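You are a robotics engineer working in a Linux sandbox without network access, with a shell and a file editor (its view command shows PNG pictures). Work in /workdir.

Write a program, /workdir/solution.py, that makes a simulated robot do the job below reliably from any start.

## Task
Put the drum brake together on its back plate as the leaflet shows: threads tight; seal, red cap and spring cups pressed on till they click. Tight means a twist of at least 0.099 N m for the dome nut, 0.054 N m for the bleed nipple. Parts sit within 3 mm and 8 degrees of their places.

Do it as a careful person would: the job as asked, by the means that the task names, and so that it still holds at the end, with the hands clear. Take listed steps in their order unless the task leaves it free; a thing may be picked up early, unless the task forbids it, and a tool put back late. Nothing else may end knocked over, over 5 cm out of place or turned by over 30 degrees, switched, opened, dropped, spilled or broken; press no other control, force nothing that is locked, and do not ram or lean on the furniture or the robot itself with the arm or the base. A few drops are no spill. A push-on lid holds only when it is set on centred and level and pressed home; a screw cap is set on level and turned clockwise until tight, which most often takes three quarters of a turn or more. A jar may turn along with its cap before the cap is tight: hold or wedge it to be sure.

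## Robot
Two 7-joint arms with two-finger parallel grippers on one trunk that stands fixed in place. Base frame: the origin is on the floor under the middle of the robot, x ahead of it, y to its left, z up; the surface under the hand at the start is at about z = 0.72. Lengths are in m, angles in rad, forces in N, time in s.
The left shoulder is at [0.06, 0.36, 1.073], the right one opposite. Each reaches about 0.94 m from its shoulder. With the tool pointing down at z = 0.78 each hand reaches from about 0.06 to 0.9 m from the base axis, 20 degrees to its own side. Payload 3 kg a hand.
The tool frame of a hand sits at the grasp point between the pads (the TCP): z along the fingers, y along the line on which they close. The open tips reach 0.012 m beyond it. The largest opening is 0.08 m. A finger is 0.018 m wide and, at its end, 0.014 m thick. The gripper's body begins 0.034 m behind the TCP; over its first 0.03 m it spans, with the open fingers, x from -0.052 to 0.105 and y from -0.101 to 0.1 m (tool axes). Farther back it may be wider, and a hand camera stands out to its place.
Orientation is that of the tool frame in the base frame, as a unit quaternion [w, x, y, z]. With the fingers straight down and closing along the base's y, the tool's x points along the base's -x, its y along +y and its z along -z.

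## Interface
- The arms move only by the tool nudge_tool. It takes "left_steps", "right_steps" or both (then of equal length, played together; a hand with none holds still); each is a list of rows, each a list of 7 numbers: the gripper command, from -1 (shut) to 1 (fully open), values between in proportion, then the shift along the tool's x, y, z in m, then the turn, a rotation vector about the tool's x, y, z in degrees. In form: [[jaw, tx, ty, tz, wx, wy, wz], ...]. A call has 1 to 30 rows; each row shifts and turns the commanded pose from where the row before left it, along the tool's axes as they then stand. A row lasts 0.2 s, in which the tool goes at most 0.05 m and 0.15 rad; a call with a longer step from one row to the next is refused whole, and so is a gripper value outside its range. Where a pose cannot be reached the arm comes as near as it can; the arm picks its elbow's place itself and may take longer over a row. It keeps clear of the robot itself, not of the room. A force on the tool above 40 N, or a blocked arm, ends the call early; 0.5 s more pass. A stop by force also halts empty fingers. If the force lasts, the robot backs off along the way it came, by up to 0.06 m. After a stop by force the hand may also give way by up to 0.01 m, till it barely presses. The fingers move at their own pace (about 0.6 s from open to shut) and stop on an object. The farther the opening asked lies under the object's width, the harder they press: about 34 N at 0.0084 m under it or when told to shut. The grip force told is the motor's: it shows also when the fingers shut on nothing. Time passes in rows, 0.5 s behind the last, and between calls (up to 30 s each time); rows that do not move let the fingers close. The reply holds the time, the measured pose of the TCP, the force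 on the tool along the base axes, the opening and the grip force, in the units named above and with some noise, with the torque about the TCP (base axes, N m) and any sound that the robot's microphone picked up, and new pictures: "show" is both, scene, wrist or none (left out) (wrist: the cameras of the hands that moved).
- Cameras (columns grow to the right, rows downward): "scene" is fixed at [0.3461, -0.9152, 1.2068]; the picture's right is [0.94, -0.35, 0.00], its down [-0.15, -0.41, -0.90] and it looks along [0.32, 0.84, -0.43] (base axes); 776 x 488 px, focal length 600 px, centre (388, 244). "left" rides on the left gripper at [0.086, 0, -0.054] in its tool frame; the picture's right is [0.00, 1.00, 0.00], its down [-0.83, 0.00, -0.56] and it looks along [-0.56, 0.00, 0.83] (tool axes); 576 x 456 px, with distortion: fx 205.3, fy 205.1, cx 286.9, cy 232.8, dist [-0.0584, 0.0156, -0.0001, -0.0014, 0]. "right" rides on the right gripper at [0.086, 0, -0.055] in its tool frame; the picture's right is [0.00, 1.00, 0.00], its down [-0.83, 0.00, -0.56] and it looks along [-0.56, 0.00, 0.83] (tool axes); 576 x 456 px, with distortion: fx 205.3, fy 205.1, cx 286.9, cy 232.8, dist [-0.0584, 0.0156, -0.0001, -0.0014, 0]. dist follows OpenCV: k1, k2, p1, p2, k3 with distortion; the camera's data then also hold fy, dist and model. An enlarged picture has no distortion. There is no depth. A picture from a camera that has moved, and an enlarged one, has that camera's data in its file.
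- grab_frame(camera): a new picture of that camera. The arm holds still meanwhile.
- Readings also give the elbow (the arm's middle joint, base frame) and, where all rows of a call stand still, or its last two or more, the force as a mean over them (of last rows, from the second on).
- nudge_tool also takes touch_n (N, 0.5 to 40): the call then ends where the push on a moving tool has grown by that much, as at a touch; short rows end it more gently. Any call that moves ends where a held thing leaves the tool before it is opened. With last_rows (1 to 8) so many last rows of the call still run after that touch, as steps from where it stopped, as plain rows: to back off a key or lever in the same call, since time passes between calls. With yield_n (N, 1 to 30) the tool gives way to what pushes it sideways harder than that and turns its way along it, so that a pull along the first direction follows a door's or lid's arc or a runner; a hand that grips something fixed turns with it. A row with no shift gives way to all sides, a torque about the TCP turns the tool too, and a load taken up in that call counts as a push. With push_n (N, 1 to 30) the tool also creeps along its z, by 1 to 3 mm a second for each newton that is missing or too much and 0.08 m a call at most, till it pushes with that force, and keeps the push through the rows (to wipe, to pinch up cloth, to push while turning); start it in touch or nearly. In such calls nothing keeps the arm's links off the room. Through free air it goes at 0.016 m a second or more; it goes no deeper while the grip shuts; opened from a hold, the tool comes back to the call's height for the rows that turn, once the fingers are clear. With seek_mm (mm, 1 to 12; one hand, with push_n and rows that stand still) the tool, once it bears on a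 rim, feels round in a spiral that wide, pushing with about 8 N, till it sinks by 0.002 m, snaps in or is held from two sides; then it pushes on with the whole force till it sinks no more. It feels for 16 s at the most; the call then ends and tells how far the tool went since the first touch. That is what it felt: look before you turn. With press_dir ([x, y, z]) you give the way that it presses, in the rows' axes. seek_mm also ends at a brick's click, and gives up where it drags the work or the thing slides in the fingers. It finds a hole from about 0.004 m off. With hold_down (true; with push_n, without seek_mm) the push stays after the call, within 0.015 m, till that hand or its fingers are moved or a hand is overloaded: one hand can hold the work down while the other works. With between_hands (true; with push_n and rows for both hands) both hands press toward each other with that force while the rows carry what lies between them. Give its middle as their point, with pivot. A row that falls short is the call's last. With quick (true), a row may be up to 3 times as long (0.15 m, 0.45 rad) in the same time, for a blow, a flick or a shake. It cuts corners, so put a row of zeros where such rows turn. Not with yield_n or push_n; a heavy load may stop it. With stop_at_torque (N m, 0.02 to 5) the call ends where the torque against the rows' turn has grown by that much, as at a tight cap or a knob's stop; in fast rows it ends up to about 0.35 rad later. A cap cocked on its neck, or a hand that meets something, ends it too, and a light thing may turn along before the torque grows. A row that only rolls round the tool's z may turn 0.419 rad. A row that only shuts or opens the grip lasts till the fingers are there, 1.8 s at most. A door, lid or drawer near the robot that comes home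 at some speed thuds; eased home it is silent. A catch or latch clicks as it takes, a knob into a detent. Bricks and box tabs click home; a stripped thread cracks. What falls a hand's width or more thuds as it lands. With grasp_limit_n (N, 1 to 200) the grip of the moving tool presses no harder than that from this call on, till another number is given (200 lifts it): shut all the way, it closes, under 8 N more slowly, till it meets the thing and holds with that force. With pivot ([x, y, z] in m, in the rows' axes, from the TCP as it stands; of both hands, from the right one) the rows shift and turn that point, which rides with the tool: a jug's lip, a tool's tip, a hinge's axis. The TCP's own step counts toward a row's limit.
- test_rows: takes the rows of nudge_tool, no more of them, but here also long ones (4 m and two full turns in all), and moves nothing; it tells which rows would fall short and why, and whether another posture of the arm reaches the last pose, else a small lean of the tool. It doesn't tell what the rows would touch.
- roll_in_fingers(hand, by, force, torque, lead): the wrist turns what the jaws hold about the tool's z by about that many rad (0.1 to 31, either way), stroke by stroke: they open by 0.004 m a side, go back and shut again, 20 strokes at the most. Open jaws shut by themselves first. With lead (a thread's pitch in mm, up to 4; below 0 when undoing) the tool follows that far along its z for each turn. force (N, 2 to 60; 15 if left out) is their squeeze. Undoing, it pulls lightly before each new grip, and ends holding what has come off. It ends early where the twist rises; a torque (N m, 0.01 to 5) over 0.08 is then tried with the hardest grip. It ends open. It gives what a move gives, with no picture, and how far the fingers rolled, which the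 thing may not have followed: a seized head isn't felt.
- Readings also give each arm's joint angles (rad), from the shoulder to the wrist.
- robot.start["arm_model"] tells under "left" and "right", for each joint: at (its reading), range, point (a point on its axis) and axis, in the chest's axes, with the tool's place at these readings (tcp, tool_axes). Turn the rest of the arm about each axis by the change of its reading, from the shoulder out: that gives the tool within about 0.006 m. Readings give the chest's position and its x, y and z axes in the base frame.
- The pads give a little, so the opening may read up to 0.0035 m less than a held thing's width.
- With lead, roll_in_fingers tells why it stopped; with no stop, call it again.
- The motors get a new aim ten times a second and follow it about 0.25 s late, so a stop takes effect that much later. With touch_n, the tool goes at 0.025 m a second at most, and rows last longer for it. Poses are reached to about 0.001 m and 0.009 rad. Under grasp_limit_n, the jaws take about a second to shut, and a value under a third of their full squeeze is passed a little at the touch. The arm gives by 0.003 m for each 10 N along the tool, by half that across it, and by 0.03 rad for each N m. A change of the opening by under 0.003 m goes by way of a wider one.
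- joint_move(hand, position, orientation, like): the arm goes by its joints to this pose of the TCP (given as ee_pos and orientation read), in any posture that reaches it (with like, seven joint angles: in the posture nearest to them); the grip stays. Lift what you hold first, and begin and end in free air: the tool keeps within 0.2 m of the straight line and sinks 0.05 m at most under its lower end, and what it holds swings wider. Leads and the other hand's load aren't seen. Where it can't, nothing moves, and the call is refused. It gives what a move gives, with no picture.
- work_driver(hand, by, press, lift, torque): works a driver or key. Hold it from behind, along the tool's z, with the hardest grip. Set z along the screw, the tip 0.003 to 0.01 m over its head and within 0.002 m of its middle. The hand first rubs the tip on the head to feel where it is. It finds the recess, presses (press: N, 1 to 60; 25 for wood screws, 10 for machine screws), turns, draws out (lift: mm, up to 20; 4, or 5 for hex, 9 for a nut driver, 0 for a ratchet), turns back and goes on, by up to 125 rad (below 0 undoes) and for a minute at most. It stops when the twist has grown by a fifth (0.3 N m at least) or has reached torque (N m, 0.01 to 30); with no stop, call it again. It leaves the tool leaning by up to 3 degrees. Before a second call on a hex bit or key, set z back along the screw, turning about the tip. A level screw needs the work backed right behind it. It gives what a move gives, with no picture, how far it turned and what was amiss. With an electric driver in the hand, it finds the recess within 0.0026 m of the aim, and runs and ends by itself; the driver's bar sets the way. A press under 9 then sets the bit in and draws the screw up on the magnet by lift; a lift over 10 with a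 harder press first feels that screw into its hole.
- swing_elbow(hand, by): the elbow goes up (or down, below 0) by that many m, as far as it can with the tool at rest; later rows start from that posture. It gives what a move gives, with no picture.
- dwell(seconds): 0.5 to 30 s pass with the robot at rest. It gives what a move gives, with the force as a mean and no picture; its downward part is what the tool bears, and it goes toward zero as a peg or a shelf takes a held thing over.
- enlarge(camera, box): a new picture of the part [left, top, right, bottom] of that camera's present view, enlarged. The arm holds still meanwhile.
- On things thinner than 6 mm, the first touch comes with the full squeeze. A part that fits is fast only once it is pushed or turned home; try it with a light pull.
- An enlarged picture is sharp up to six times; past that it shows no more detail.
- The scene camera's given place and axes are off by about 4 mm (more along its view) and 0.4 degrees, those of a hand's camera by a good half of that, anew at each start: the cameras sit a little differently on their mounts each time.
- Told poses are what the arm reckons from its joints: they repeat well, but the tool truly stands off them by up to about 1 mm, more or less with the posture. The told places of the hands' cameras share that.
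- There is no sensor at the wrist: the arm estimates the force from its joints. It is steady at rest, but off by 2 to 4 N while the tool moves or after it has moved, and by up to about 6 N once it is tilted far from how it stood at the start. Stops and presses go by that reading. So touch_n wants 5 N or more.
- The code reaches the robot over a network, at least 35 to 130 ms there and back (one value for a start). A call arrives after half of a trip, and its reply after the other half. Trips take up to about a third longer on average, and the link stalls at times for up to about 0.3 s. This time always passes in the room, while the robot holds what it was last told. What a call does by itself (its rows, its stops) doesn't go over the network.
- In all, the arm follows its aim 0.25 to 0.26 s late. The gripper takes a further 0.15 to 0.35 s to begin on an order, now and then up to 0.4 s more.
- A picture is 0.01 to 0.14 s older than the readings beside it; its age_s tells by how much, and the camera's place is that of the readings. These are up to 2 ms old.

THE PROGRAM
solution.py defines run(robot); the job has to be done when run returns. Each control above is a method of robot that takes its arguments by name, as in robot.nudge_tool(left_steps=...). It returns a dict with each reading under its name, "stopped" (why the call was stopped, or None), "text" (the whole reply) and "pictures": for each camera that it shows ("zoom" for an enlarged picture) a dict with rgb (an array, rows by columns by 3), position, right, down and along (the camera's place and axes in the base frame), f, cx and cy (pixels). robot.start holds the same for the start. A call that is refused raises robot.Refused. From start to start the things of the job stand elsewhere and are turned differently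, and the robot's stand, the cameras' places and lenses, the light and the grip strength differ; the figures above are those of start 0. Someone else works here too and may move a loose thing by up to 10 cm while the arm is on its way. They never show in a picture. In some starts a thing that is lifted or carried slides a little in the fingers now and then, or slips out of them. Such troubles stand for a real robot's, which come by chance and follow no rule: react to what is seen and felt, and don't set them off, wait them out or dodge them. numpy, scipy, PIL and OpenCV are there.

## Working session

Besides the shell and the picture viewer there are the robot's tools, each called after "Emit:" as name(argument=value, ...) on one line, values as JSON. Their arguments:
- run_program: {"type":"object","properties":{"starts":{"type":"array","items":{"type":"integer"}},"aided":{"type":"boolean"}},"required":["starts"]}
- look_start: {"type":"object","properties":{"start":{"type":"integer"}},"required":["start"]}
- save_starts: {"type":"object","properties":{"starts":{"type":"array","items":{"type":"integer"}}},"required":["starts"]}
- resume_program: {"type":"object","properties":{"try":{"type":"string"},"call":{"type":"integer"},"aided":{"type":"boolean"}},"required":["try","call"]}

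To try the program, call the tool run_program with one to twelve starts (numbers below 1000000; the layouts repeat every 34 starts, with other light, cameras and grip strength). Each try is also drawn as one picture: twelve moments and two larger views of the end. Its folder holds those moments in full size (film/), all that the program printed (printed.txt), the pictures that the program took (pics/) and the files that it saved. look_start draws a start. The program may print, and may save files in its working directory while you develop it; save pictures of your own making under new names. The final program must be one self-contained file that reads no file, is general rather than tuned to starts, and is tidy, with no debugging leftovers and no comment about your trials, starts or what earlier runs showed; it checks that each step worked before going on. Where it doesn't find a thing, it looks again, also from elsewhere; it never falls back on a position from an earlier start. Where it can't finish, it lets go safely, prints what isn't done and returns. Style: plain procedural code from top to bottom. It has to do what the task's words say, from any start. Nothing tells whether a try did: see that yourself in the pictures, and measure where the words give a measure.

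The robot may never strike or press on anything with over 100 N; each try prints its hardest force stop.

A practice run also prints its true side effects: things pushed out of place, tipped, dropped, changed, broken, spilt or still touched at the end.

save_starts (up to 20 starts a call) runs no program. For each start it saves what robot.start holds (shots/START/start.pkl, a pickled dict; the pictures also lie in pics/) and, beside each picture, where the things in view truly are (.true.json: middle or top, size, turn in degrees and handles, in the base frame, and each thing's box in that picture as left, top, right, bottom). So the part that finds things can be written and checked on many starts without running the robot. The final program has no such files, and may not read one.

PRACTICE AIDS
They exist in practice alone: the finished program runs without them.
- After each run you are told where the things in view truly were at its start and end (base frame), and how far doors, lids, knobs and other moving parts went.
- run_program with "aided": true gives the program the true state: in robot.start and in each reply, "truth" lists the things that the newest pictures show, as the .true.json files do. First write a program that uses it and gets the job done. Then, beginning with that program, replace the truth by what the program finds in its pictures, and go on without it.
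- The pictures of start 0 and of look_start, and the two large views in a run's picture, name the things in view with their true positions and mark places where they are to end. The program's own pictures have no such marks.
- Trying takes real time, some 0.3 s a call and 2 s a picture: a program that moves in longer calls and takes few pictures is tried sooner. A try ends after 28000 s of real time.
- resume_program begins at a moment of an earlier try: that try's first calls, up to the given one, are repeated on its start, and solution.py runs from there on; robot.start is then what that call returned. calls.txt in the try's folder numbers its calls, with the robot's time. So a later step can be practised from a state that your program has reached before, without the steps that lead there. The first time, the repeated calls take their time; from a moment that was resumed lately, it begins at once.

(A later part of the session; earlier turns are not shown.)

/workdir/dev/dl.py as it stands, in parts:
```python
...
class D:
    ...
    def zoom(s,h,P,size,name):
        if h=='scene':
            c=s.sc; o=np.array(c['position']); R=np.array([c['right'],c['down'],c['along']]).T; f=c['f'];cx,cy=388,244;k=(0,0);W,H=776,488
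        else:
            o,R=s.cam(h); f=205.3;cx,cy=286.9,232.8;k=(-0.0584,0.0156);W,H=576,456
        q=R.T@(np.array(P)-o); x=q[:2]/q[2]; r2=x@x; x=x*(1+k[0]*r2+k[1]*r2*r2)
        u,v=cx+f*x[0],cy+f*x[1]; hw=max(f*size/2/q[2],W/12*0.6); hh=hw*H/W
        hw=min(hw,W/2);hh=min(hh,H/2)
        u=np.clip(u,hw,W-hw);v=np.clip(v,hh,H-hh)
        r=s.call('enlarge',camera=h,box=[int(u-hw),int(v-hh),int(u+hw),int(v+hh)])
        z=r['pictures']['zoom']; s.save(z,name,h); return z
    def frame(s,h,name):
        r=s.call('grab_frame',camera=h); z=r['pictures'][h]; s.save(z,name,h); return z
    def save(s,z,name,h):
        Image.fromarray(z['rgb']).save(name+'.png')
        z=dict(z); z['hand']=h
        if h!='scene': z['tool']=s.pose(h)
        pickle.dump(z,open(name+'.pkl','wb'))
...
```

View /workdir/dev/m.png

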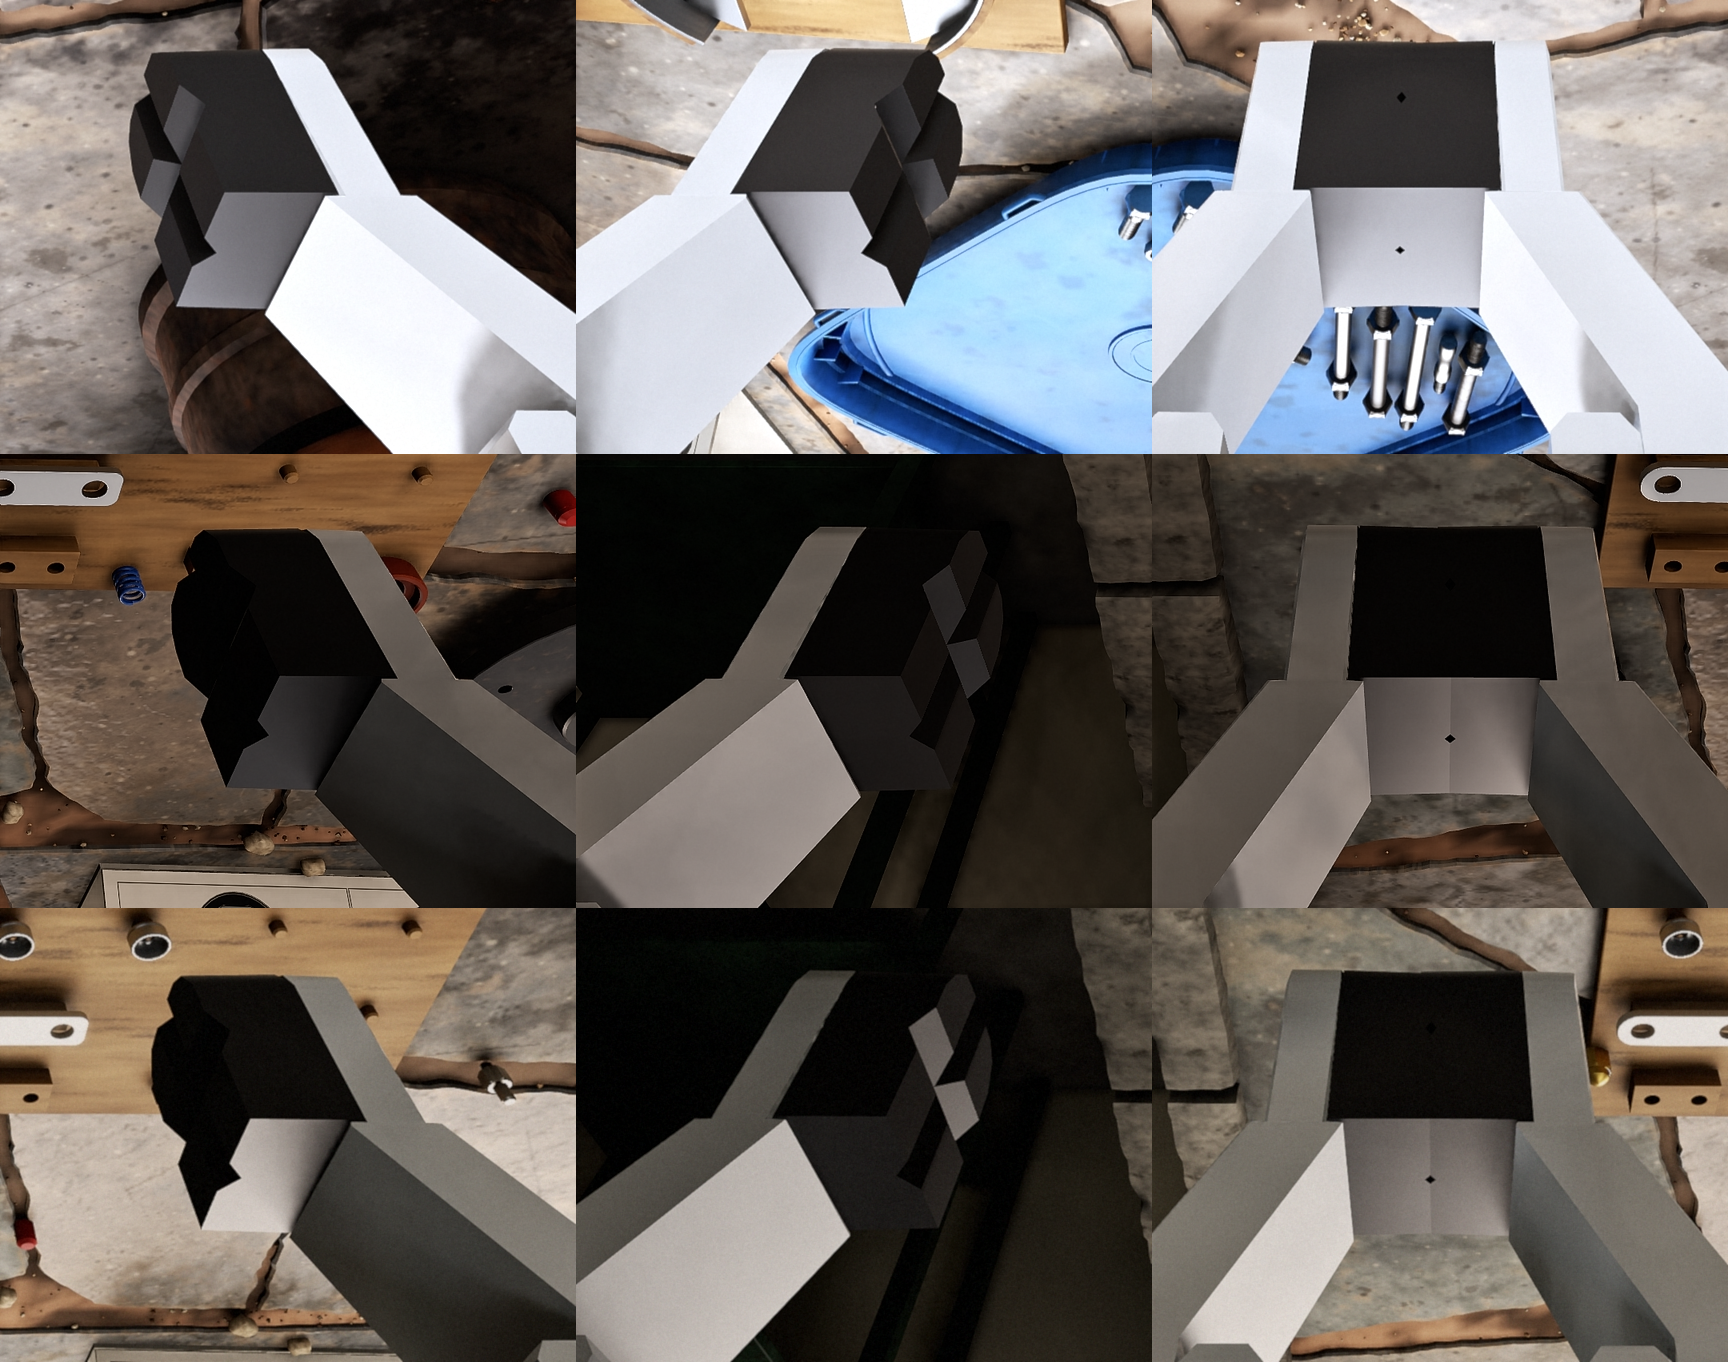

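View /workdir/dev/m2.png

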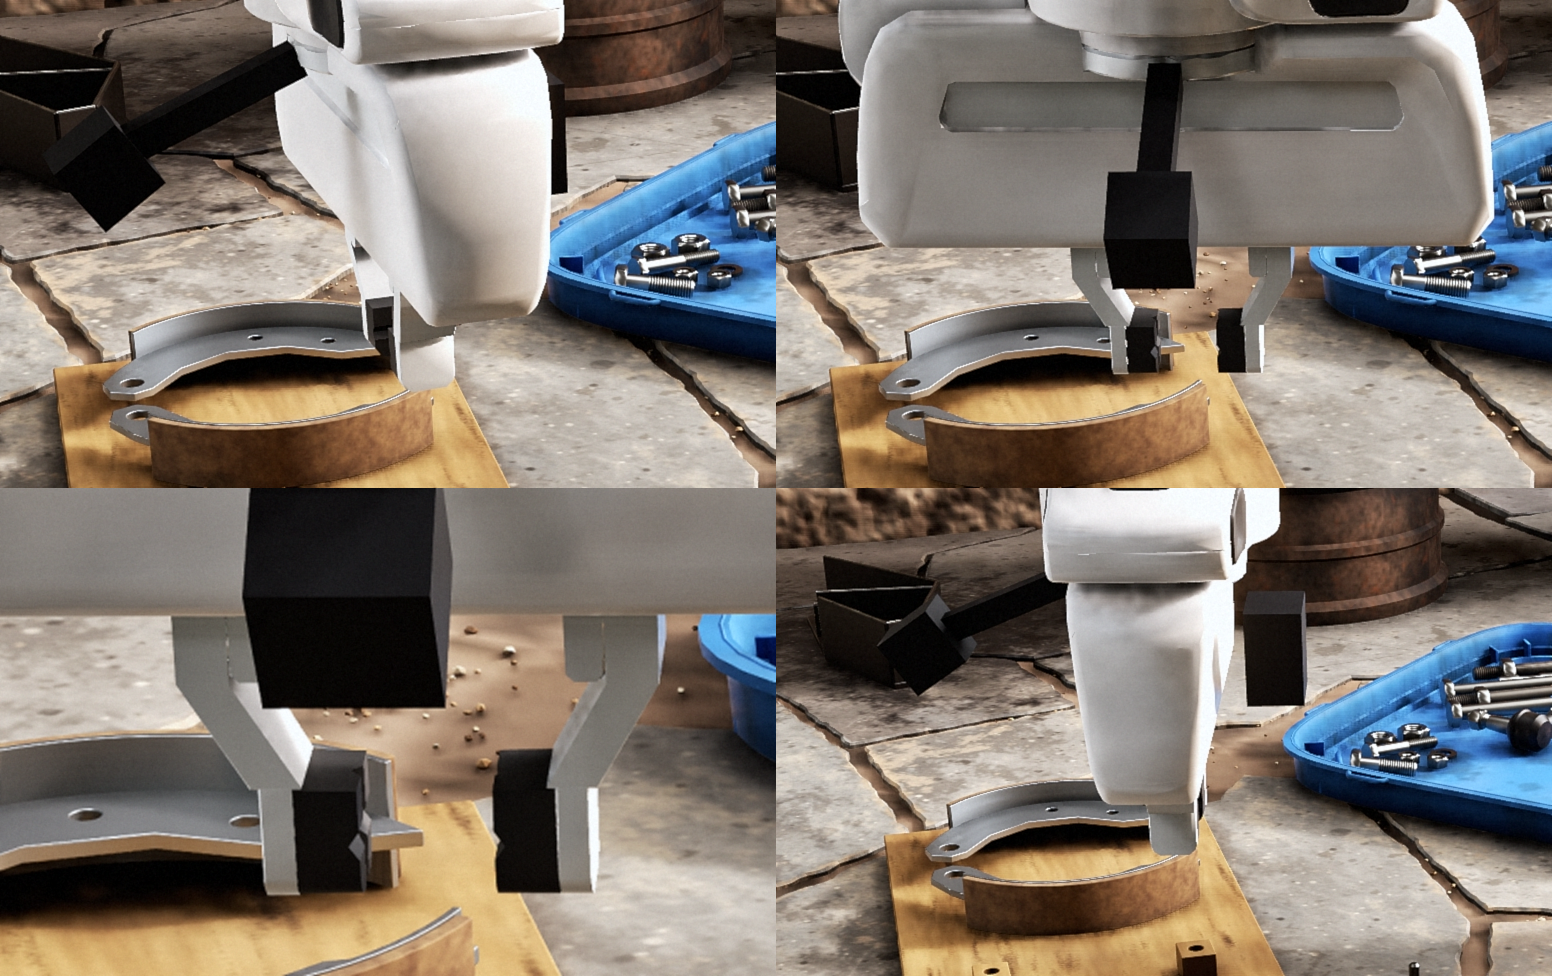

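```bash
mkdir -p /workdir/dev/src; cd /workdir/dev; cat > src/a_geo.py <<'EOF'
import cv2
import numpy as np
from scipy.spatial.transform import Rotation

# ---------------------------------------------------------------- poses

UP = np.array([0.0, 0.0, 1.0])


def shift(x=0.0, y=0.0, z=0.0):
    pose = np.eye(4)
    pose[:3, 3] = x, y, z
    return pose


def turn(x=0.0, y=0.0, z=0.0):
    """The pose that turns by a rotation vector in degrees."""
    pose = np.eye(4)
    pose[:3, :3] = cv2.Rodrigues(np.radians([x, y, z]))[0]
    return pose


def inverse(pose):
    return np.linalg.inv(pose)


def carry(pose, points):
    return np.asarray(points) @ pose[:3, :3].T + pose[:3, 3]


def turn_of(pose):
    return np.degrees(Rotation.from_matrix(pose[:3, :3]).as_rotvec())


def nudged(pose, step):
    """The pose shifted by step[:3] and turned about its own origin by step[3:], in base axes."""
    moved = turn(*step[3:]) @ pose
    moved[:3, 3] = pose[:3, 3] + step[:3]
    return moved


def step_between(pose, goal):
    return np.r_[goal[:3, 3] - pose[:3, 3], turn_of(goal @ inverse(pose))]


def unit(vectors):
    return vectors / (np.linalg.norm(vectors, axis=-1, keepdims=True) + 1e-12)


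def length(vector):
    return float(np.linalg.norm(vector))


def bearing(vector):
    return np.degrees(np.arctan2(vector[1], vector[0]))


def angle_between(a, b):
    return np.degrees(np.arccos(np.clip(unit(a) @ unit(b), -1, 1)))


# ---------------------------------------------------------------- solids

GRAIN = 0.1


def arc(radius, start, end, count, centre=(0, 0)):
    angles = np.radians(np.linspace(start, end, count))
    return np.c_[np.cos(angles), np.sin(angles)] * radius + centre


def circle(radius, centre=(0, 0), sides=24):
    return arc(radius, 0, 360, sides + 1, centre)[:-1]


def section(loops):
    """A raster of the area inside the first loop and outside the others."""
    corner = np.min(loops[0], 0) - 0.5
    columns, rows = np.ceil((np.max(loops[0], 0) + 0.5 - corner) / GRAIN).astype(int)
    raster = np.zeros((rows, columns), np.uint8)
    cv2.fillPoly(raster, [np.round((loop - corner) / GRAIN).astype(np.int32) for loop in loops], 1)
    return cv2.erode(raster, np.ones((3, 3), np.uint8)) > 0, corner


def turned(profile, at=np.eye(4), sides=24):
    """A solid of revolution; the profile lists (radius, height) from the underside round to the top."""
    profile = np.array(profile, float)
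    outline = circle(1, sides=sides)
    skin = np.array([np.c_[outline * radius, np.full(sides, height)] for radius, height in profile])
    raster, corner = section([np.r_[[[-0.4, profile[0, 1]]], profile, [[-0.4, profile[-1, 1]]]]])
    return dict(round=True, skins=[skin], raster=raster, corner=corner, at=at)


def slab(outline, low, high, holes=(), at=np.eye(4)):
    """An outline with holes, drawn up from one height to another."""
    loops = [np.array(loop, float) for loop in (outline, *holes)]
    skins = []
    for index, loop in enumerate(loops):
        if (cv2.contourArea(loop.astype(np.float32), True) > 0) != (index == 0):
            loop = loop[::-1]
        skins.append(np.array([np.c_[loop, np.full(len(loop), height)] for height in (low, high)]))
    raster, corner = section(loops)
    return dict(round=False, skins=skins, raster=raster, corner=corner, at=at)


def block(x0, x1, y0, y1, z0, z1, holes=(), at=np.eye(4)):
    return slab([(x0, y0), (x1, y0), (x1, y1), (x0, y1)], z0, z1, holes, at)


def shape(solids, pitch):
    """A body made of solids, with points every `pitch` along the borders between its facets."""
    borders = []
    for solid in solids:
        corners = np.concatenate([skin.reshape(-1, 3) for skin in solid["skins"]])
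        solid["bounds"] = corners.min(0), corners.max(0)
        for skin in solid["skins"]:
            beside = np.roll(skin, -1, 1)
            facets = unit(np.cross(beside[1:] - skin[:-1], skin[1:] - beside[:-1]))
            lid = np.broadcast_to(UP, facets[:1].shape)
            rings = skin, beside, np.r_[-lid, facets], np.r_[facets, lid]
            ribs = skin[:-1], skin[1:], np.roll(facets, 1, 1), facets
            for lines in rings, ribs:
                start, end, one, other = (part.reshape(-1, 3) for part in lines)
                spans = np.linalg.norm(end - start, axis=1)
                if lines is rings:
                    reach = np.r_[0, np.cumsum(spans)]
                    marks = np.arange(pitch / 2, reach[-1], pitch)
                    line = np.searchsorted(reach, marks) - 1
                    share = (marks - reach[line]) / spans[line]
                else:
                    counts = np.round(spans / pitch).astype(int)
                    line = np.repeat(np.arange(len(spans)), counts)
                    share = (np.arange(len(line)) - (np.cumsum(counts) - counts)[line] + 0.5) / counts[line]
                axes = solid["at"][:3, :3].T
                points = carry(solid["at"], start[line] + (end - start)[line] * share[:, None])
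                borders.append([points, unit(end - start)[line] @ axes, one[line] @ axes, other[line] @ axes])
    points, along, one, other = (np.concatenate(column) for column in zip(*borders))
    body = dict(solids=solids)
    lifted = points + 0.25 * unit(one + other)
    bare = ~inside(body, lifted)
    body.update(points=points[bare], lifted=lifted[bare], along=along[bare], one=one[bare], other=other[bare])
    body["sharp"] = np.sum(one * other, 1)[bare] < 0.87
    body["radius"] = np.linalg.norm(points, axis=1).max()
    return body


def inside(body, points):
    within = np.zeros(len(points), bool)
    for solid in body["solids"]:
        local = (points - solid["at"][:3, 3]) @ solid["at"][:3, :3]
        low, high = solid["bounds"]
        near = np.flatnonzero((local[:, 2] > low[2] + GRAIN) & (local[:, 2] < high[2] - GRAIN)
                              & (local[:, 0] > low[0]) & (local[:, 0] < high[0])
                              & (local[:, 1] > low[1]) & (local[:, 1] < high[1]))
        x, y, z = local[near].T
        flat = np.c_[np.hypot(x, y), z] if solid["round"] else np.c_[x, y]
        column, row = np.round((flat - solid["corner"]) / GRAIN).astype(int).T
        within[near] |= solid["raster"][row, np.minimum(column, solid["raster"].shape[1] - 1)]
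    return within

EOF
cat > src/c_see.py <<'EOF'
# ---------------------------------------------------------------- fitting shapes to pictures

SIGHT = np.cumsum(np.minimum(0.3 * 1.15 ** np.arange(56), 2.0))


def project(view, points):
    """Pixels and depths of points in the base frame."""
    local = (points - view["pose"][:3, 3]) @ view["pose"][:3, :3]
    depth = np.maximum(local[..., 2], 1.0)
    return local[..., :2] / depth[..., None] * view["f"] + view["centre"], depth


def in_picture(view, pixels, border=3):
    rows, columns = view["image"].shape[:2]
    return np.all((pixels > border) & (pixels < (columns - border - 1, rows - border - 1)), -1)


def hidden(body, pose, points, eye):
    """Which points the body hides from the eye."""
    points, eye = carry(inverse(pose), points), carry(inverse(pose), eye)
    rays = unit(eye - points)
    ahead = -np.sum(points * rays, 1)
    half_chord = np.sqrt(np.maximum(body["radius"] ** 2 - np.sum(points ** 2, 1) + ahead ** 2, 0))
    near = np.flatnonzero((half_chord > 0) & (ahead + half_chord > 0))
    reach = np.maximum(ahead - half_chord, 0)[near, None] + SIGHT[SIGHT < 2 * body["radius"]]
    probes = points[near, None] + rays[near, None] * reach[..., None]
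    covered = np.zeros(len(points), bool)
    covered[near] = inside(body, probes.reshape(-1, 3)).reshape(reach.shape).any(1)
    return covered


def edges_in_view(body, pose, view, screens=(), most=500):
    """Indices of the body's edge points that the picture shows, and which of them lie on a contour."""
    eye = view["pose"][:3, 3]
    rays = carry(inverse(pose), eye) - body["points"]
    one, other = np.sum(rays * body["one"], 1) > 0, np.sum(rays * body["other"], 1) > 0
    seen = np.flatnonzero((one != other) | (body["sharp"] & one))
    seen = seen[in_picture(view, project(view, carry(pose, body["points"][seen]))[0])]
    seen = seen[np.linspace(0, len(seen) - 1, min(len(seen), most)).astype(int)]
    for screen, place in [(body, pose), *screens]:
        seen = seen[~hidden(screen, place, carry(pose, body["lifted"][seen]), eye)]
    return seen, (one != other)[seen]


def edge_pixels(body, pose, view, seen):
    """Where edge points fall in the picture, the normals there, and how a step of the pose moves them."""
    points = carry(pose, body["points"][seen])
    pixels, depth = project(view, points)
    along = unit(project(view, points + 0.1 * body["along"][seen] @ pose[:3, :3].T)[0] - pixels)
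    normals = np.c_[-along[:, 1], along[:, 0]]
    slant = np.sum(normals * (pixels - view["centre"]), 1)
    by_shift = np.c_[normals * view["f"], -slant] / depth[:, None] @ view["pose"][:3, :3].T
    return pixels, normals, np.c_[by_shift, np.radians(np.cross(points - pose[:3, 3], by_shift))]


def edge_peaks(view, pixels, normals, span):
    """Offsets and strengths of the picture's edges along each normal."""
    offsets = np.arange(-span - 2, span + 3, dtype=float)
    lines = pixels[:, None] + normals[:, None] * offsets[:, None]
    colour = 0
    for aside in -2, 0, 2:
        where = (lines + aside * normals[:, None, ::-1] * (1, -1)).astype(np.float32)
        colour = colour + cv2.remap(view["image"], where, None, cv2.INTER_LINEAR, borderMode=cv2.BORDER_REPLICATE)
    slope = np.linalg.norm(colour[:, 2:] - colour[:, :-2], axis=2) / 6
    before, here, after = slope[:, :-2], slope[:, 1:-1], slope[:, 2:]
    fine = np.clip(0.5 * (after - before) / np.maximum(2 * here - before - after, 1e-6), -0.5, 0.5)
    strength = here ** 2 / (here ** 2 + FAINT ** 2) * ((here >= before) & (here > after))
    return offsets[2:-2] + fine, strength


FAINT = 0.3


def fit(body, pose, views, give, search=2.0, screens=(), belief=None):
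    """Moves the pose till the body's edges lie on those of the pictures.

    `give` is how far the pose may stray from `belief` (a shift and a turn in base axes, or their
    covariance), `search` how far from its edges to look. Returns the pose and the share of edges met.
    """
    belief = pose if belief is None else belief
    stiffness = np.linalg.inv(np.diag(np.square(give)) if np.ndim(give) == 1 else give)
    met = 0.0
    for widths in ([search, search * 0.7, search * 0.5, search * 0.35], [search * 0.3, search * 0.2, 0.15], [0.1] * 3):
        rows = []
        for view in views:
            seen, contour = edges_in_view(body, pose, view, [*screens, *view["screens"]])
            if len(seen) > 5:
                pixels, normals, effect = edge_pixels(body, pose, view, seen)
                scale = view["f"] / project(view, pose[:3, 3])[1]
                offsets, strength = edge_peaks(view, pixels, normals, int(min(2.5 * widths[0] * scale + 3, 50)))
                rows.append((effect, offsets, strength, np.where(contour, 1.0, 0.5), scale))
        if not rows:
            return pose, 0.0
        step, pull = np.zeros(6), step_between(pose, belief)
        for width in np.repeat(widths, 2):
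            matrix, vector, shares = stiffness.copy(), stiffness @ pull, []
            for effect, offsets, strength, worth, scale in rows:
                blur = max(width * scale, 0.8)
                votes = strength * np.exp(-0.5 * ((offsets - (effect @ step)[:, None]) / blur) ** 2)
                total = votes.sum(1) + 1e-9
                weight = worth * total / (total + 0.15) / (0.7 * blur) ** 2 * min(1, 60 / len(worth))
                matrix += effect.T @ (effect * weight[:, None])
                vector += effect.T @ (weight * np.sum(votes * offsets, 1) / total)
                shares.append((votes.max(1) @ worth, worth.sum()))
            step = np.linalg.solve(matrix, vector)
            met = np.divide(*np.sum(shares, 0))
        pose = nudged(pose, step)
    return pose, met


def developed(rgb):
    """The picture as smooth floats, with the shadows opened up."""
    return cv2.GaussianBlur(np.sqrt(rgb.astype(np.float32) + 6), (0, 0), 0.7)

EOF
cat > dv.py <<'EOF'
import pickle,sys,glob,json,os,time
import numpy as np, cv2
from PIL import Image
def load_src(names=None):
    g={}
    for f in sorted(glob.glob('/workdir/dev/src/*.py')):
        if names is None or os.path.basename(f)[0] in names: exec(compile(open(f).read(),f,'exec'),g)
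    return g
globals().update({k:v for k,v in load_src('abc').items() if not k.startswith('__')})
a=np.radians(34.21)
MOUNT=np.eye(4); MOUNT[:3,:3]=np.array([[0,1,0],[-np.cos(a),0,-np.sin(a)],[-np.sin(a),0,np.cos(a)]]).T; MOUNT[:3,3]=85.6,0,-54.8
def ldview(f,mount=MOUNT,local=False):
    z=pickle.load(open(f,'rb'))
    Rc=np.array([z['right'],z['down'],z['along']]).T; u,s,vt=np.linalg.svd(Rc); Rc=u@vt
    T=np.eye(4)
    if z.get('hand','scene')=='scene':
        P=np.eye(4);P[:3,:3]=Rc;P[:3,3]=np.array(z['position'])*1e3
    else:
        if not local: T[:3,:3]=Rc@MOUNT[:3,:3].T; T[:3,3]=z['tool'][0]*1e3
        P=T@mount
    return dict(rgb=z['rgb'],image=developed(z['rgb']),pose=P,f=z['f'],centre=np.array([z['cx'],z['cy']])-0.5,tool=T,screens=[],hand=z.get('hand'),told=np.array(z['position'])*1e3,file=f)
def overlay(view,items,sc=1,screens=(),gamma=1):
    im=view['rgb']
    if gamma!=1: im=(255*(im/255.)**gamma).astype(np.uint8)
    im=cv2.resize(im,None,fx=sc,fy=sc,interpolation=cv2.INTER_CUBIC)
    for body,pose in items:
        seen,c=edges_in_view(body,pose,view,[*screens,*view['screens']],most=3000)
        if len(seen)==0: continue
        px,n,_=edge_pixels(body,pose,view,seen)
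        o,s=edge_peaks(view,px,n,3); m=(s*np.exp(-.5*(o/1.0)**2)).max(1)
        for p,mm in zip(px,m):
            cv2.circle(im,tuple(np.round(((p+.5)*sc-.5)*16).astype(int)),16,(0,255,0) if mm>.35 else (255,0,255),-1,cv2.LINE_AA,4)
    return im
def sheet(ims,out='/workdir/dev/m.png',cols=3,scale=1):
    h=max(i.shape[0] for i in ims);w=max(i.shape[1] for i in ims)
    M=np.zeros((h*((len(ims)+cols-1)//cols),w*cols,3),np.uint8)
    for k,i in enumerate(ims): M[h*(k//cols):h*(k//cols)+i.shape[0],w*(k%cols):w*(k%cols)+i.shape[1]]=i
    if scale!=1: M=cv2.resize(M,None,fx=scale,fy=scale,interpolation=cv2.INTER_AREA)
    Image.fromarray(M).save(out)
def ray(view,uv):
    d=np.r_[(np.array(uv,float)-view['centre'])/view['f'],1]; return view['pose'][:3,3],unit(view['pose'][:3,:3]@d)
def tri(obs):
    A=np.zeros((3,3));b=np.zeros(3)
    for o,d in obs:
        M=np.eye(3)-np.outer(d,d);A+=M;b+=M@o
    p=np.linalg.solve(A,b); return p,[round(length(np.cross(p-o,d)),2) for o,d in obs]
def onz(view,uv,z):
    o,d=ray(view,uv); return o+d*(z-o[2])/d[2]
np.set_printoptions(precision=2,suppress=True,linewidth=170)
EOF
cat > t1.py <<'EOF'
from dv import *
V=[ldview(f'../runs/010_start0/fing_left_{i}.pkl',local=True) for i in range(3)]
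for v in V: print(v['f'],v['centre'])
# points on +y finger (pic 0 is which?) 
def T(p0,p1,p2a,p2b):
    o0,d0=ray(V[0],p0); o1,d1=ray(V[1],(p1[0]-576,p1[1]))
    oa,da=ray(V[2],(p2a[0]-1152,p2a[1])); ob,db=ray(V[2],(p2b[0]-1152,p2b[1]))
    print(tri([(o0-[0,40,0],d0),(oa,da)]),tri([(o1+[0,40,0],d1),(ob,db)]))
T((339,194),(732,192),(1501,189),(1294,189))
T((329,196),(748,194),(1485,191),(1310,191))
T((266,313),(816,315),(1482,314),(1326,312))
T((404,194),(673,195),(1561,190),(1232,190))
T((416,196),(656,197),(1579,193),(1213,193))
T((310,50),(768,52),(1546,42),(1260,42))
T((270,55),(813,57),(1494,45),(1313,45))
T((215,252),(863,251),(1405,250),(1395,250))
T((205,104),(876,103),(1406,97),(1396,97))
EOF
python3 t1.py
```

```text
1000.0 [-220.4 -212.4]
1006.6 [ 803.9 -213.7]
1029.7 [ 288.5 -228.2]
(array([13.85,  4.7 , -6.94]), [0.05, 0.05]) (array([ 14.13, -11.34,  -6.98]), [0.08, 0.08])
(array([14.51,  3.42, -7.55]), [0.05, 0.05]) (array([ 13.94, -10.11,  -7.03]), [0.08, 0.08])
(array([-3.79,  3.61, -7.18]), [0.05, 0.05]) (array([-3.18, -9.91, -7.41]), [0.02, 0.02])
(array([14.78,  9.23, -7.61]), [0.01, 0.01]) (array([ 13.73, -16.21,  -6.89]), [0.0, 0.0])
(array([13.87, 10.72, -7.21]), [0.02, 0.02]) (array([ 13.36, -17.73,  -6.86]), [0.04, 0.04])
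(array([12.77,  9.58,  8.71]), [0.0, 0.0]) (array([ 13.46, -16.22,   8.01]), [0.07, 0.07])
(array([14.19,  4.74,  7.  ]), [0.09, 0.09]) (array([ 14.26, -11.28,   6.86]), [0.16, 0.16])
(array([ 5.04, -2.93, -6.63]), [0.0, 0.0]) (array([ 5.1 , -3.76, -6.54]), [0.11, 0.11])
(array([13.8 , -2.92,  1.8 ]), [0.02, 0.02]) (array([13.65, -3.78,  2.01]), [0.05, 0.05])
```

```bash
cd /workdir/dev; cat >> dv.py <<'EOF'
from scipy.spatial import cKDTree
def calib(builder,dims,free,sets,widths=(1,.6,.4,.25,.15,.1,.1),sig=1.0,viewgive=None,verbose=True):
    """sets: list of dict(pose,views,give,[arg]); joint fit of dims, poses and (optionally) per-view camera offsets"""
    dims=dict(dims); d0=dict(dims); K=len(free)
    for s in sets: s.setdefault('belief',s['pose'].copy())
    for width in widths:
        cache={}
        def get(arg):
            if arg not in cache:
                mk=lambda d: builder(d,arg) if arg is not None else builder(d)
                b=mk(dims); key=lambda b:np.c_[b['points'],b['along']*3,b['one'],b['other']]
                D=[]
                for k in free:
                    b2=mk({**dims,k:dims[k]+0.01}); dist,i=cKDTree(key(b2)).query(key(b))
                    dd=(b2['points'][i]-b['points']); dd-=b['along']*np.sum(dd*b['along'],1)[:,None]
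                    dd[np.linalg.norm(dd,axis=1)>0.04]=0
                    D.append(dd/0.01)
                cache[arg]=b,np.array(D).reshape(K,len(b['points']),3)
            return cache[arg]
        rows=[]; n=K+6*len(sets)
        for si,s in enumerate(sets):
            for v in s['views']:
                b,D=get(v.get('arg'))
                seen,c=edges_in_view(b,s['pose'],v,v['screens'],most=900)
                if len(seen)<6: continue
                px,nr,ef=edge_pixels(b,s['pose'],v,seen); scale=v['f']/project(v,s['pose'][:3,3])[1]
                o,st=edge_peaks(v,px,nr,int(min(2.5*width*scale+3,50)))
                Jd=np.einsum('knj,nj->nk',D[:,seen]@s['pose'][:3,:3].T,ef[:,:3])
                idx=np.r_[np.arange(K),K+6*si+np.arange(6)]; J=np.c_[Jd,ef]
                if viewgive is not None: idx=np.r_[idx,n+np.arange(3)]; J=np.c_[J,-ef[:,:3]]; v.setdefault('off',np.zeros(3)); n+=3
                rows.append((idx,J,o,st,scale,v,np.where(c,1,.5)))
        step=np.zeros(n)
        for it in range(3):
            A=np.zeros((n,n));g=np.zeros(n)
            for k,name in enumerate(free): A[k,k]=1/sig**2; g[k]=(d0[name]-dims[name])/sig**2
            for si,s in enumerate(sets):
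                i=K+6*si+np.arange(6); A[i,i]=1/np.square(s['give']); g[i]=step_between(s['pose'],s['belief'])/np.square(s['give'])
            for idx,J,o,st,scale,v,worth in rows:
                blur=max(width*scale,.8); votes=st*np.exp(-.5*((o-(J@step[idx])[:,None])/blur)**2); tot=votes.sum(1)+1e-9
                w=worth*tot/(tot+.15)/(.7*blur)**2*min(1,200/len(tot))
                A[np.ix_(idx,idx)]+=J.T@(J*w[:,None]); g[idx]+=J.T@(w*np.sum(votes*o,1)/tot); v['met']=votes.max(1)@worth/worth.sum()
                if viewgive is not None: i=idx[-3:]; A[i,i]+=1/viewgive**2; g[i]-=v['off']/viewgive**2
            step=np.linalg.solve(A,g)
        for k,name in enumerate(free): dims[name]+=step[k]
        for si,s in enumerate(sets): s['pose']=nudged(s['pose'],step[K+6*si:K+6*si+6])
        if viewgive is not None:
            for idx,J,o,st,scale,v,worth in rows: v['off']+=step[idx[-3:]]; v['pose']=shift(*step[idx[-3:]])@v['pose']
    sd=np.sqrt(np.diag(np.linalg.inv(A)))
    if verbose:
        print(' '.join(f'{k}={dims[k]:.2f}({sd[i]:.2f})' for i,k in enumerate(free)))
        print('met',np.array([r[5]['met'] for r in rows]))
    return dims
STARTS=[0,3,6,11,14,17,18,19]
EOF
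cat > t2.py <<'EOF'
from dv import *
F=dict(hx=8.75,top=-5.5,tip=12.2,r=3.5,t=8.0,t2=12.85,i0=6.75,o0=14.1,i1=19.0,o1=26.5,z1=-23,hx2=8.75,op=40)
def fingers(d,shut):
    w=0 if shut else d['op']
    hx,r=d['hx'],d['r']
    side=[(hx,d['top']),*arc(r,0,90,5,(hx-r,d['tip']-r)),*arc(r,90,180,5,(r-hx,d['tip']-r)),(-hx,d['top'])]
    S=[]
    for s in (0,180):
        at=turn(z=s)@shift(y=w)
        S+=[slab(side,-d['t'],0,at=at@turn(x=90)),slab(side,-d['t2'],-d['t'],at=at@turn(x=90)),
            slab([(d['i0'],d['top']),(d['o0'],d['top']),(d['o1'],d['z1']),(d['i1'],d['z1'])],-d['hx2'],d['hx2'],at=at@turn(z=90)@turn(x=90))]
    b=shape(S,0.4)
    return b
if __name__=='__main__':
    V=[ldview(f'../runs/010_start0/fing_left_{i}.pkl',local=True) for i in range(3)]
    P=shift(5.1,-3.35,-1.5)
    sheet([overlay(v,[(fingers(F,i==2),P)]) for i,v in enumerate(V)])
EOF
python3 t2.py
```

```text
(no output)
```

View /workdir/dev/m.png

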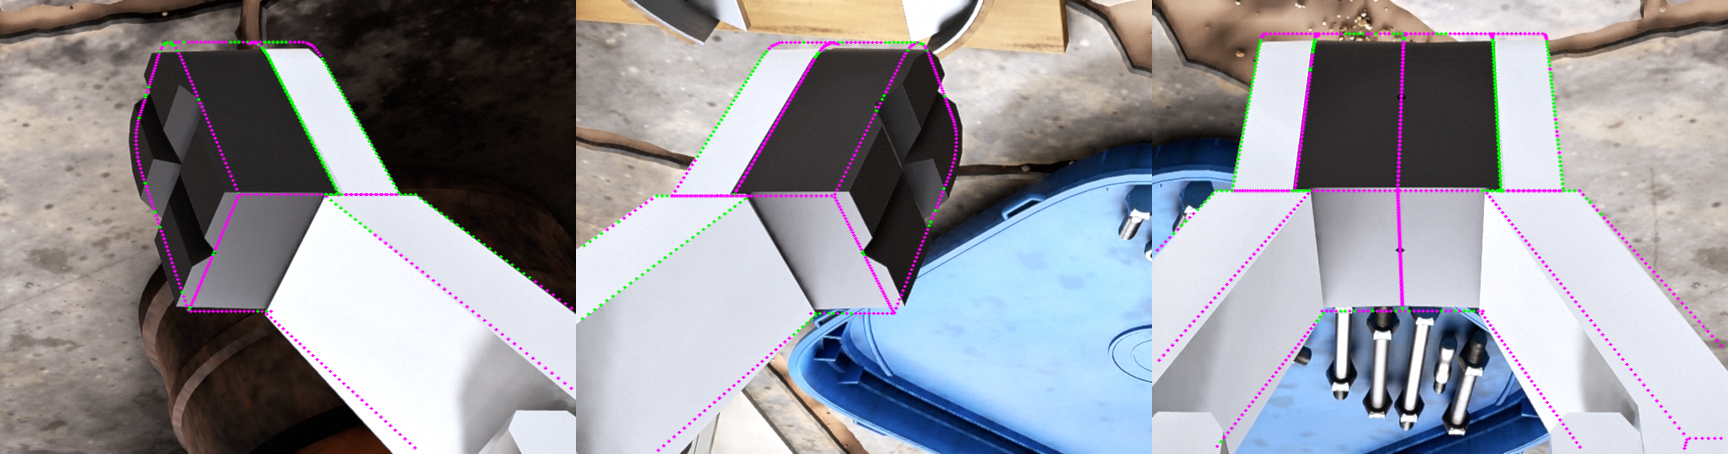

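```bash
cd /workdir/dev; sed -i "s/slab(side,-d\['t'\],0,at/slab(side,-d['t'],d['face'],at/; s/op=40)/op=40,face=1.2)/; s/tip=12.2,r=3.5/tip=11.6,r=4.0/" t2.py; cat > t3.py <<'EOF'
from t2 import *
import itertools
sets=[]
B=fingers(F,False); B2=fingers(F,True)
for s in STARTS:
  for h in ('left','right'):
    V=[ldview(f'../runs/010_start{s}/fing_{h}_{i}.pkl',local=True) for i in range(3)]
    for i,v in enumerate(V): v['arg']=i==2
    t=time.time()
    res=[fit(B,shift(x,y,z),V[:2],[5,5,5,.3,.3,.3],2.5) for x,y,z in itertools.product((-3,3),(-3,3),(-3,3))]
    res.sort(key=lambda r:-r[1]); P,m=res[0]
    print(s,h,step_between(np.eye(4),P),np.array([r[1] for r in res]),'%.1f'%(time.time()-t),V[0]['told']-ldview(V[0]['file'])['pose'][:3,3])
    sets.append(dict(pose=P,belief=np.eye(4),views=V,give=[5,5,5,.3,.3,.3]))
d=calib(fingers,F,['hx','tip','r','t','t2','i0','o0','i1','o1','hx2','face','op'],sets)
for s in sets: print(step_between(np.eye(4),s['pose']))
print(np.mean([step_between(np.eye(4),s['pose']) for s in sets],0))
sheet([overlay(v,[(fingers(d,i==2),s['pose'])],gamma=.7) for s in (sets[0],sets[3]) for i,v in enumerate(s['views'])])
pickle.dump(d,open('F.pkl','wb'))
EOF
python3 t3.py
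```

```text
0 left [ 5.24 -3.48 -1.6  -0.19  0.22 -0.14] [0.47 0.47 0.25 0.19 0.18 0.17 0.16 0.15] 0.7 [-0.05  0.89  0.38]
0 right [3.07 0.06 0.11 0.1  0.43 0.09] [0.49 0.47 0.4  0.29 0.26 0.23 0.16 0.14] 0.7 [ 0.15  0.66 -0.38]
3 left [-2.35  0.7   2.07  0.29  0.23 -0.05] [0.46 0.28 0.27 0.25 0.16 0.16 0.15 0.14] 0.7 [0.7  0.21 0.6 ]
3 right [ 3.54  0.97 -3.09  0.02  0.29  0.25] [0.49 0.37 0.28 0.22 0.2  0.19 0.15 0.12] 0.7 [ 0.05 -0.03 -0.18]
6 left [ 4.41 -0.25 -3.54  0.28  0.62 -0.12] [0.5  0.49 0.25 0.23 0.23 0.2  0.17 0.16] 0.5 [-1.26 -0.09  0.61]
6 right [ 5.88  2.42 -3.7  -0.03 -0.1  -0.47] [0.31 0.3  0.28 0.22 0.21 0.2  0.17 0.16] 0.5 [-0.89  0.24 -0.74]
11 left [ 6.07 -1.49 -5.14  0.    0.27 -0.02] [0.42 0.23 0.22 0.19 0.15 0.15 0.14 0.12] 0.5 [-0.97  0.12  1.05]
11 right [ 3.26 -0.85 -1.89 -0.31  0.36  0.08] [0.49 0.25 0.2  0.2  0.2  0.19 0.18 0.13] 0.5 [-0.72  0.44 -0.43]
14 left [ 0.15 -3.7  -5.63 -0.06  0.78  0.16] [0.29 0.27 0.23 0.17 0.16 0.14 0.13 0.09] 0.6 [0.7  0.42 0.5 ]
14 right [ 1.06  2.3  -2.18  0.16  0.05 -0.02] [0.29 0.29 0.22 0.21 0.21 0.2  0.19 0.19] 0.8 [-0.24  0.2   0.39]
17 left [0.43 0.79 2.34 0.01 0.78 0.14] [0.48 0.33 0.29 0.26 0.25 0.25 0.17 0.12] 0.8 [ 0.33 -1.53  0.75]
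17 right [ 3.9  -0.04 -3.13  0.18  0.36 -0.22] [0.49 0.49 0.27 0.24 0.23 0.21 0.11 0.11] 0.7 [-0.36 -0.24 -0.39]
18 left [-2.45  2.74 -3.18 -0.39  0.4  -0.93] [0.33 0.26 0.2  0.2  0.19 0.19 0.15 0.15] 0.8 [-0.27 -0.1   0.05]
18 right [ 2.86 -0.77 -0.25  0.03  0.4   0.05] [0.47 0.26 0.24 0.23 0.19 0.18 0.16 0.13] 0.8 [-0.51  0.08 -0.31]
19 left [ 2.57  0.51 -4.65  0.68  0.16 -0.41] [0.4  0.31 0.21 0.21 0.19 0.19 0.17 0.15] 0.7 [-1.15 -0.19  0.58]
19 right [ 3.78  0.19 -2.25 -0.18  0.51 -0.06] [0.44 0.34 0.28 0.24 0.19 0.18 0.15 0.14] 0.7 [-1.    0.29 -0.55]
hx=8.86(0.01) tip=12.11(0.02) r=4.31(0.02) t=8.42(0.01) t2=13.37(0.01) i0=6.49(0.01) o0=13.93(0.02) i1=17.18(0.02) o1=25.34(0.03) hx2=9.46(0.01) face=1.13(0.00) op=41.52(0.04)
met [0.59 0.62 0.55 0.6  0.63 0.5  0.56 0.63 0.46 0.64 0.66 0.57 0.68 0.65 0.52 0.22 0.42 0.11 0.54 0.57 0.49 0.63 0.61 0.49 0.08 0.44 0.25 0.41 0.24 0.13 0.59 0.62 0.52
 0.65 0.65 0.54 0.43 0.14 0.18 0.62 0.61 0.5  0.66 0.68 0.54 0.6  0.61 0.49]
[ 2.32 -3.52  0.49 -0.06 -0.38  0.05]
[ 0.05  0.06  2.27  0.17 -0.32  0.12]
[-5.53  0.74  4.2   0.2  -0.8  -0.03]
[ 0.56  1.02 -1.09  0.09 -0.47  0.32]
[ 1.5  -0.29 -1.64  0.19 -0.09 -0.17]
[ 3.11  1.81 -1.95 -0.64 -0.83 -1.7 ]
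[ 3.2  -1.48 -3.3  -0.07 -0.4   0.1 ]
[ 0.24 -0.88  0.27 -0.27 -0.31  0.09]
[-1.88 -2.24 -4.94  0.93 -1.02  1.99]
[-2.21  2.34 -0.56 -0.46  0.75 -0.36]
[-2.66  0.84  4.49 -0.03 -0.12  0.2 ]
[ 0.93 -0.04 -1.12  0.24 -0.28 -0.21]
[-5.22  1.7  -2.12 -1.45 -1.84 -3.08]
[-0.15 -0.82  1.92  0.02 -0.17 -0.01]
[-0.48  0.73 -3.69 -0.09 -0.13  0.09]
[ 0.81  0.18 -0.31 -0.11 -0.38 -0.09]
[-0.34  0.01 -0.44 -0.08 -0.42 -0.17]
```

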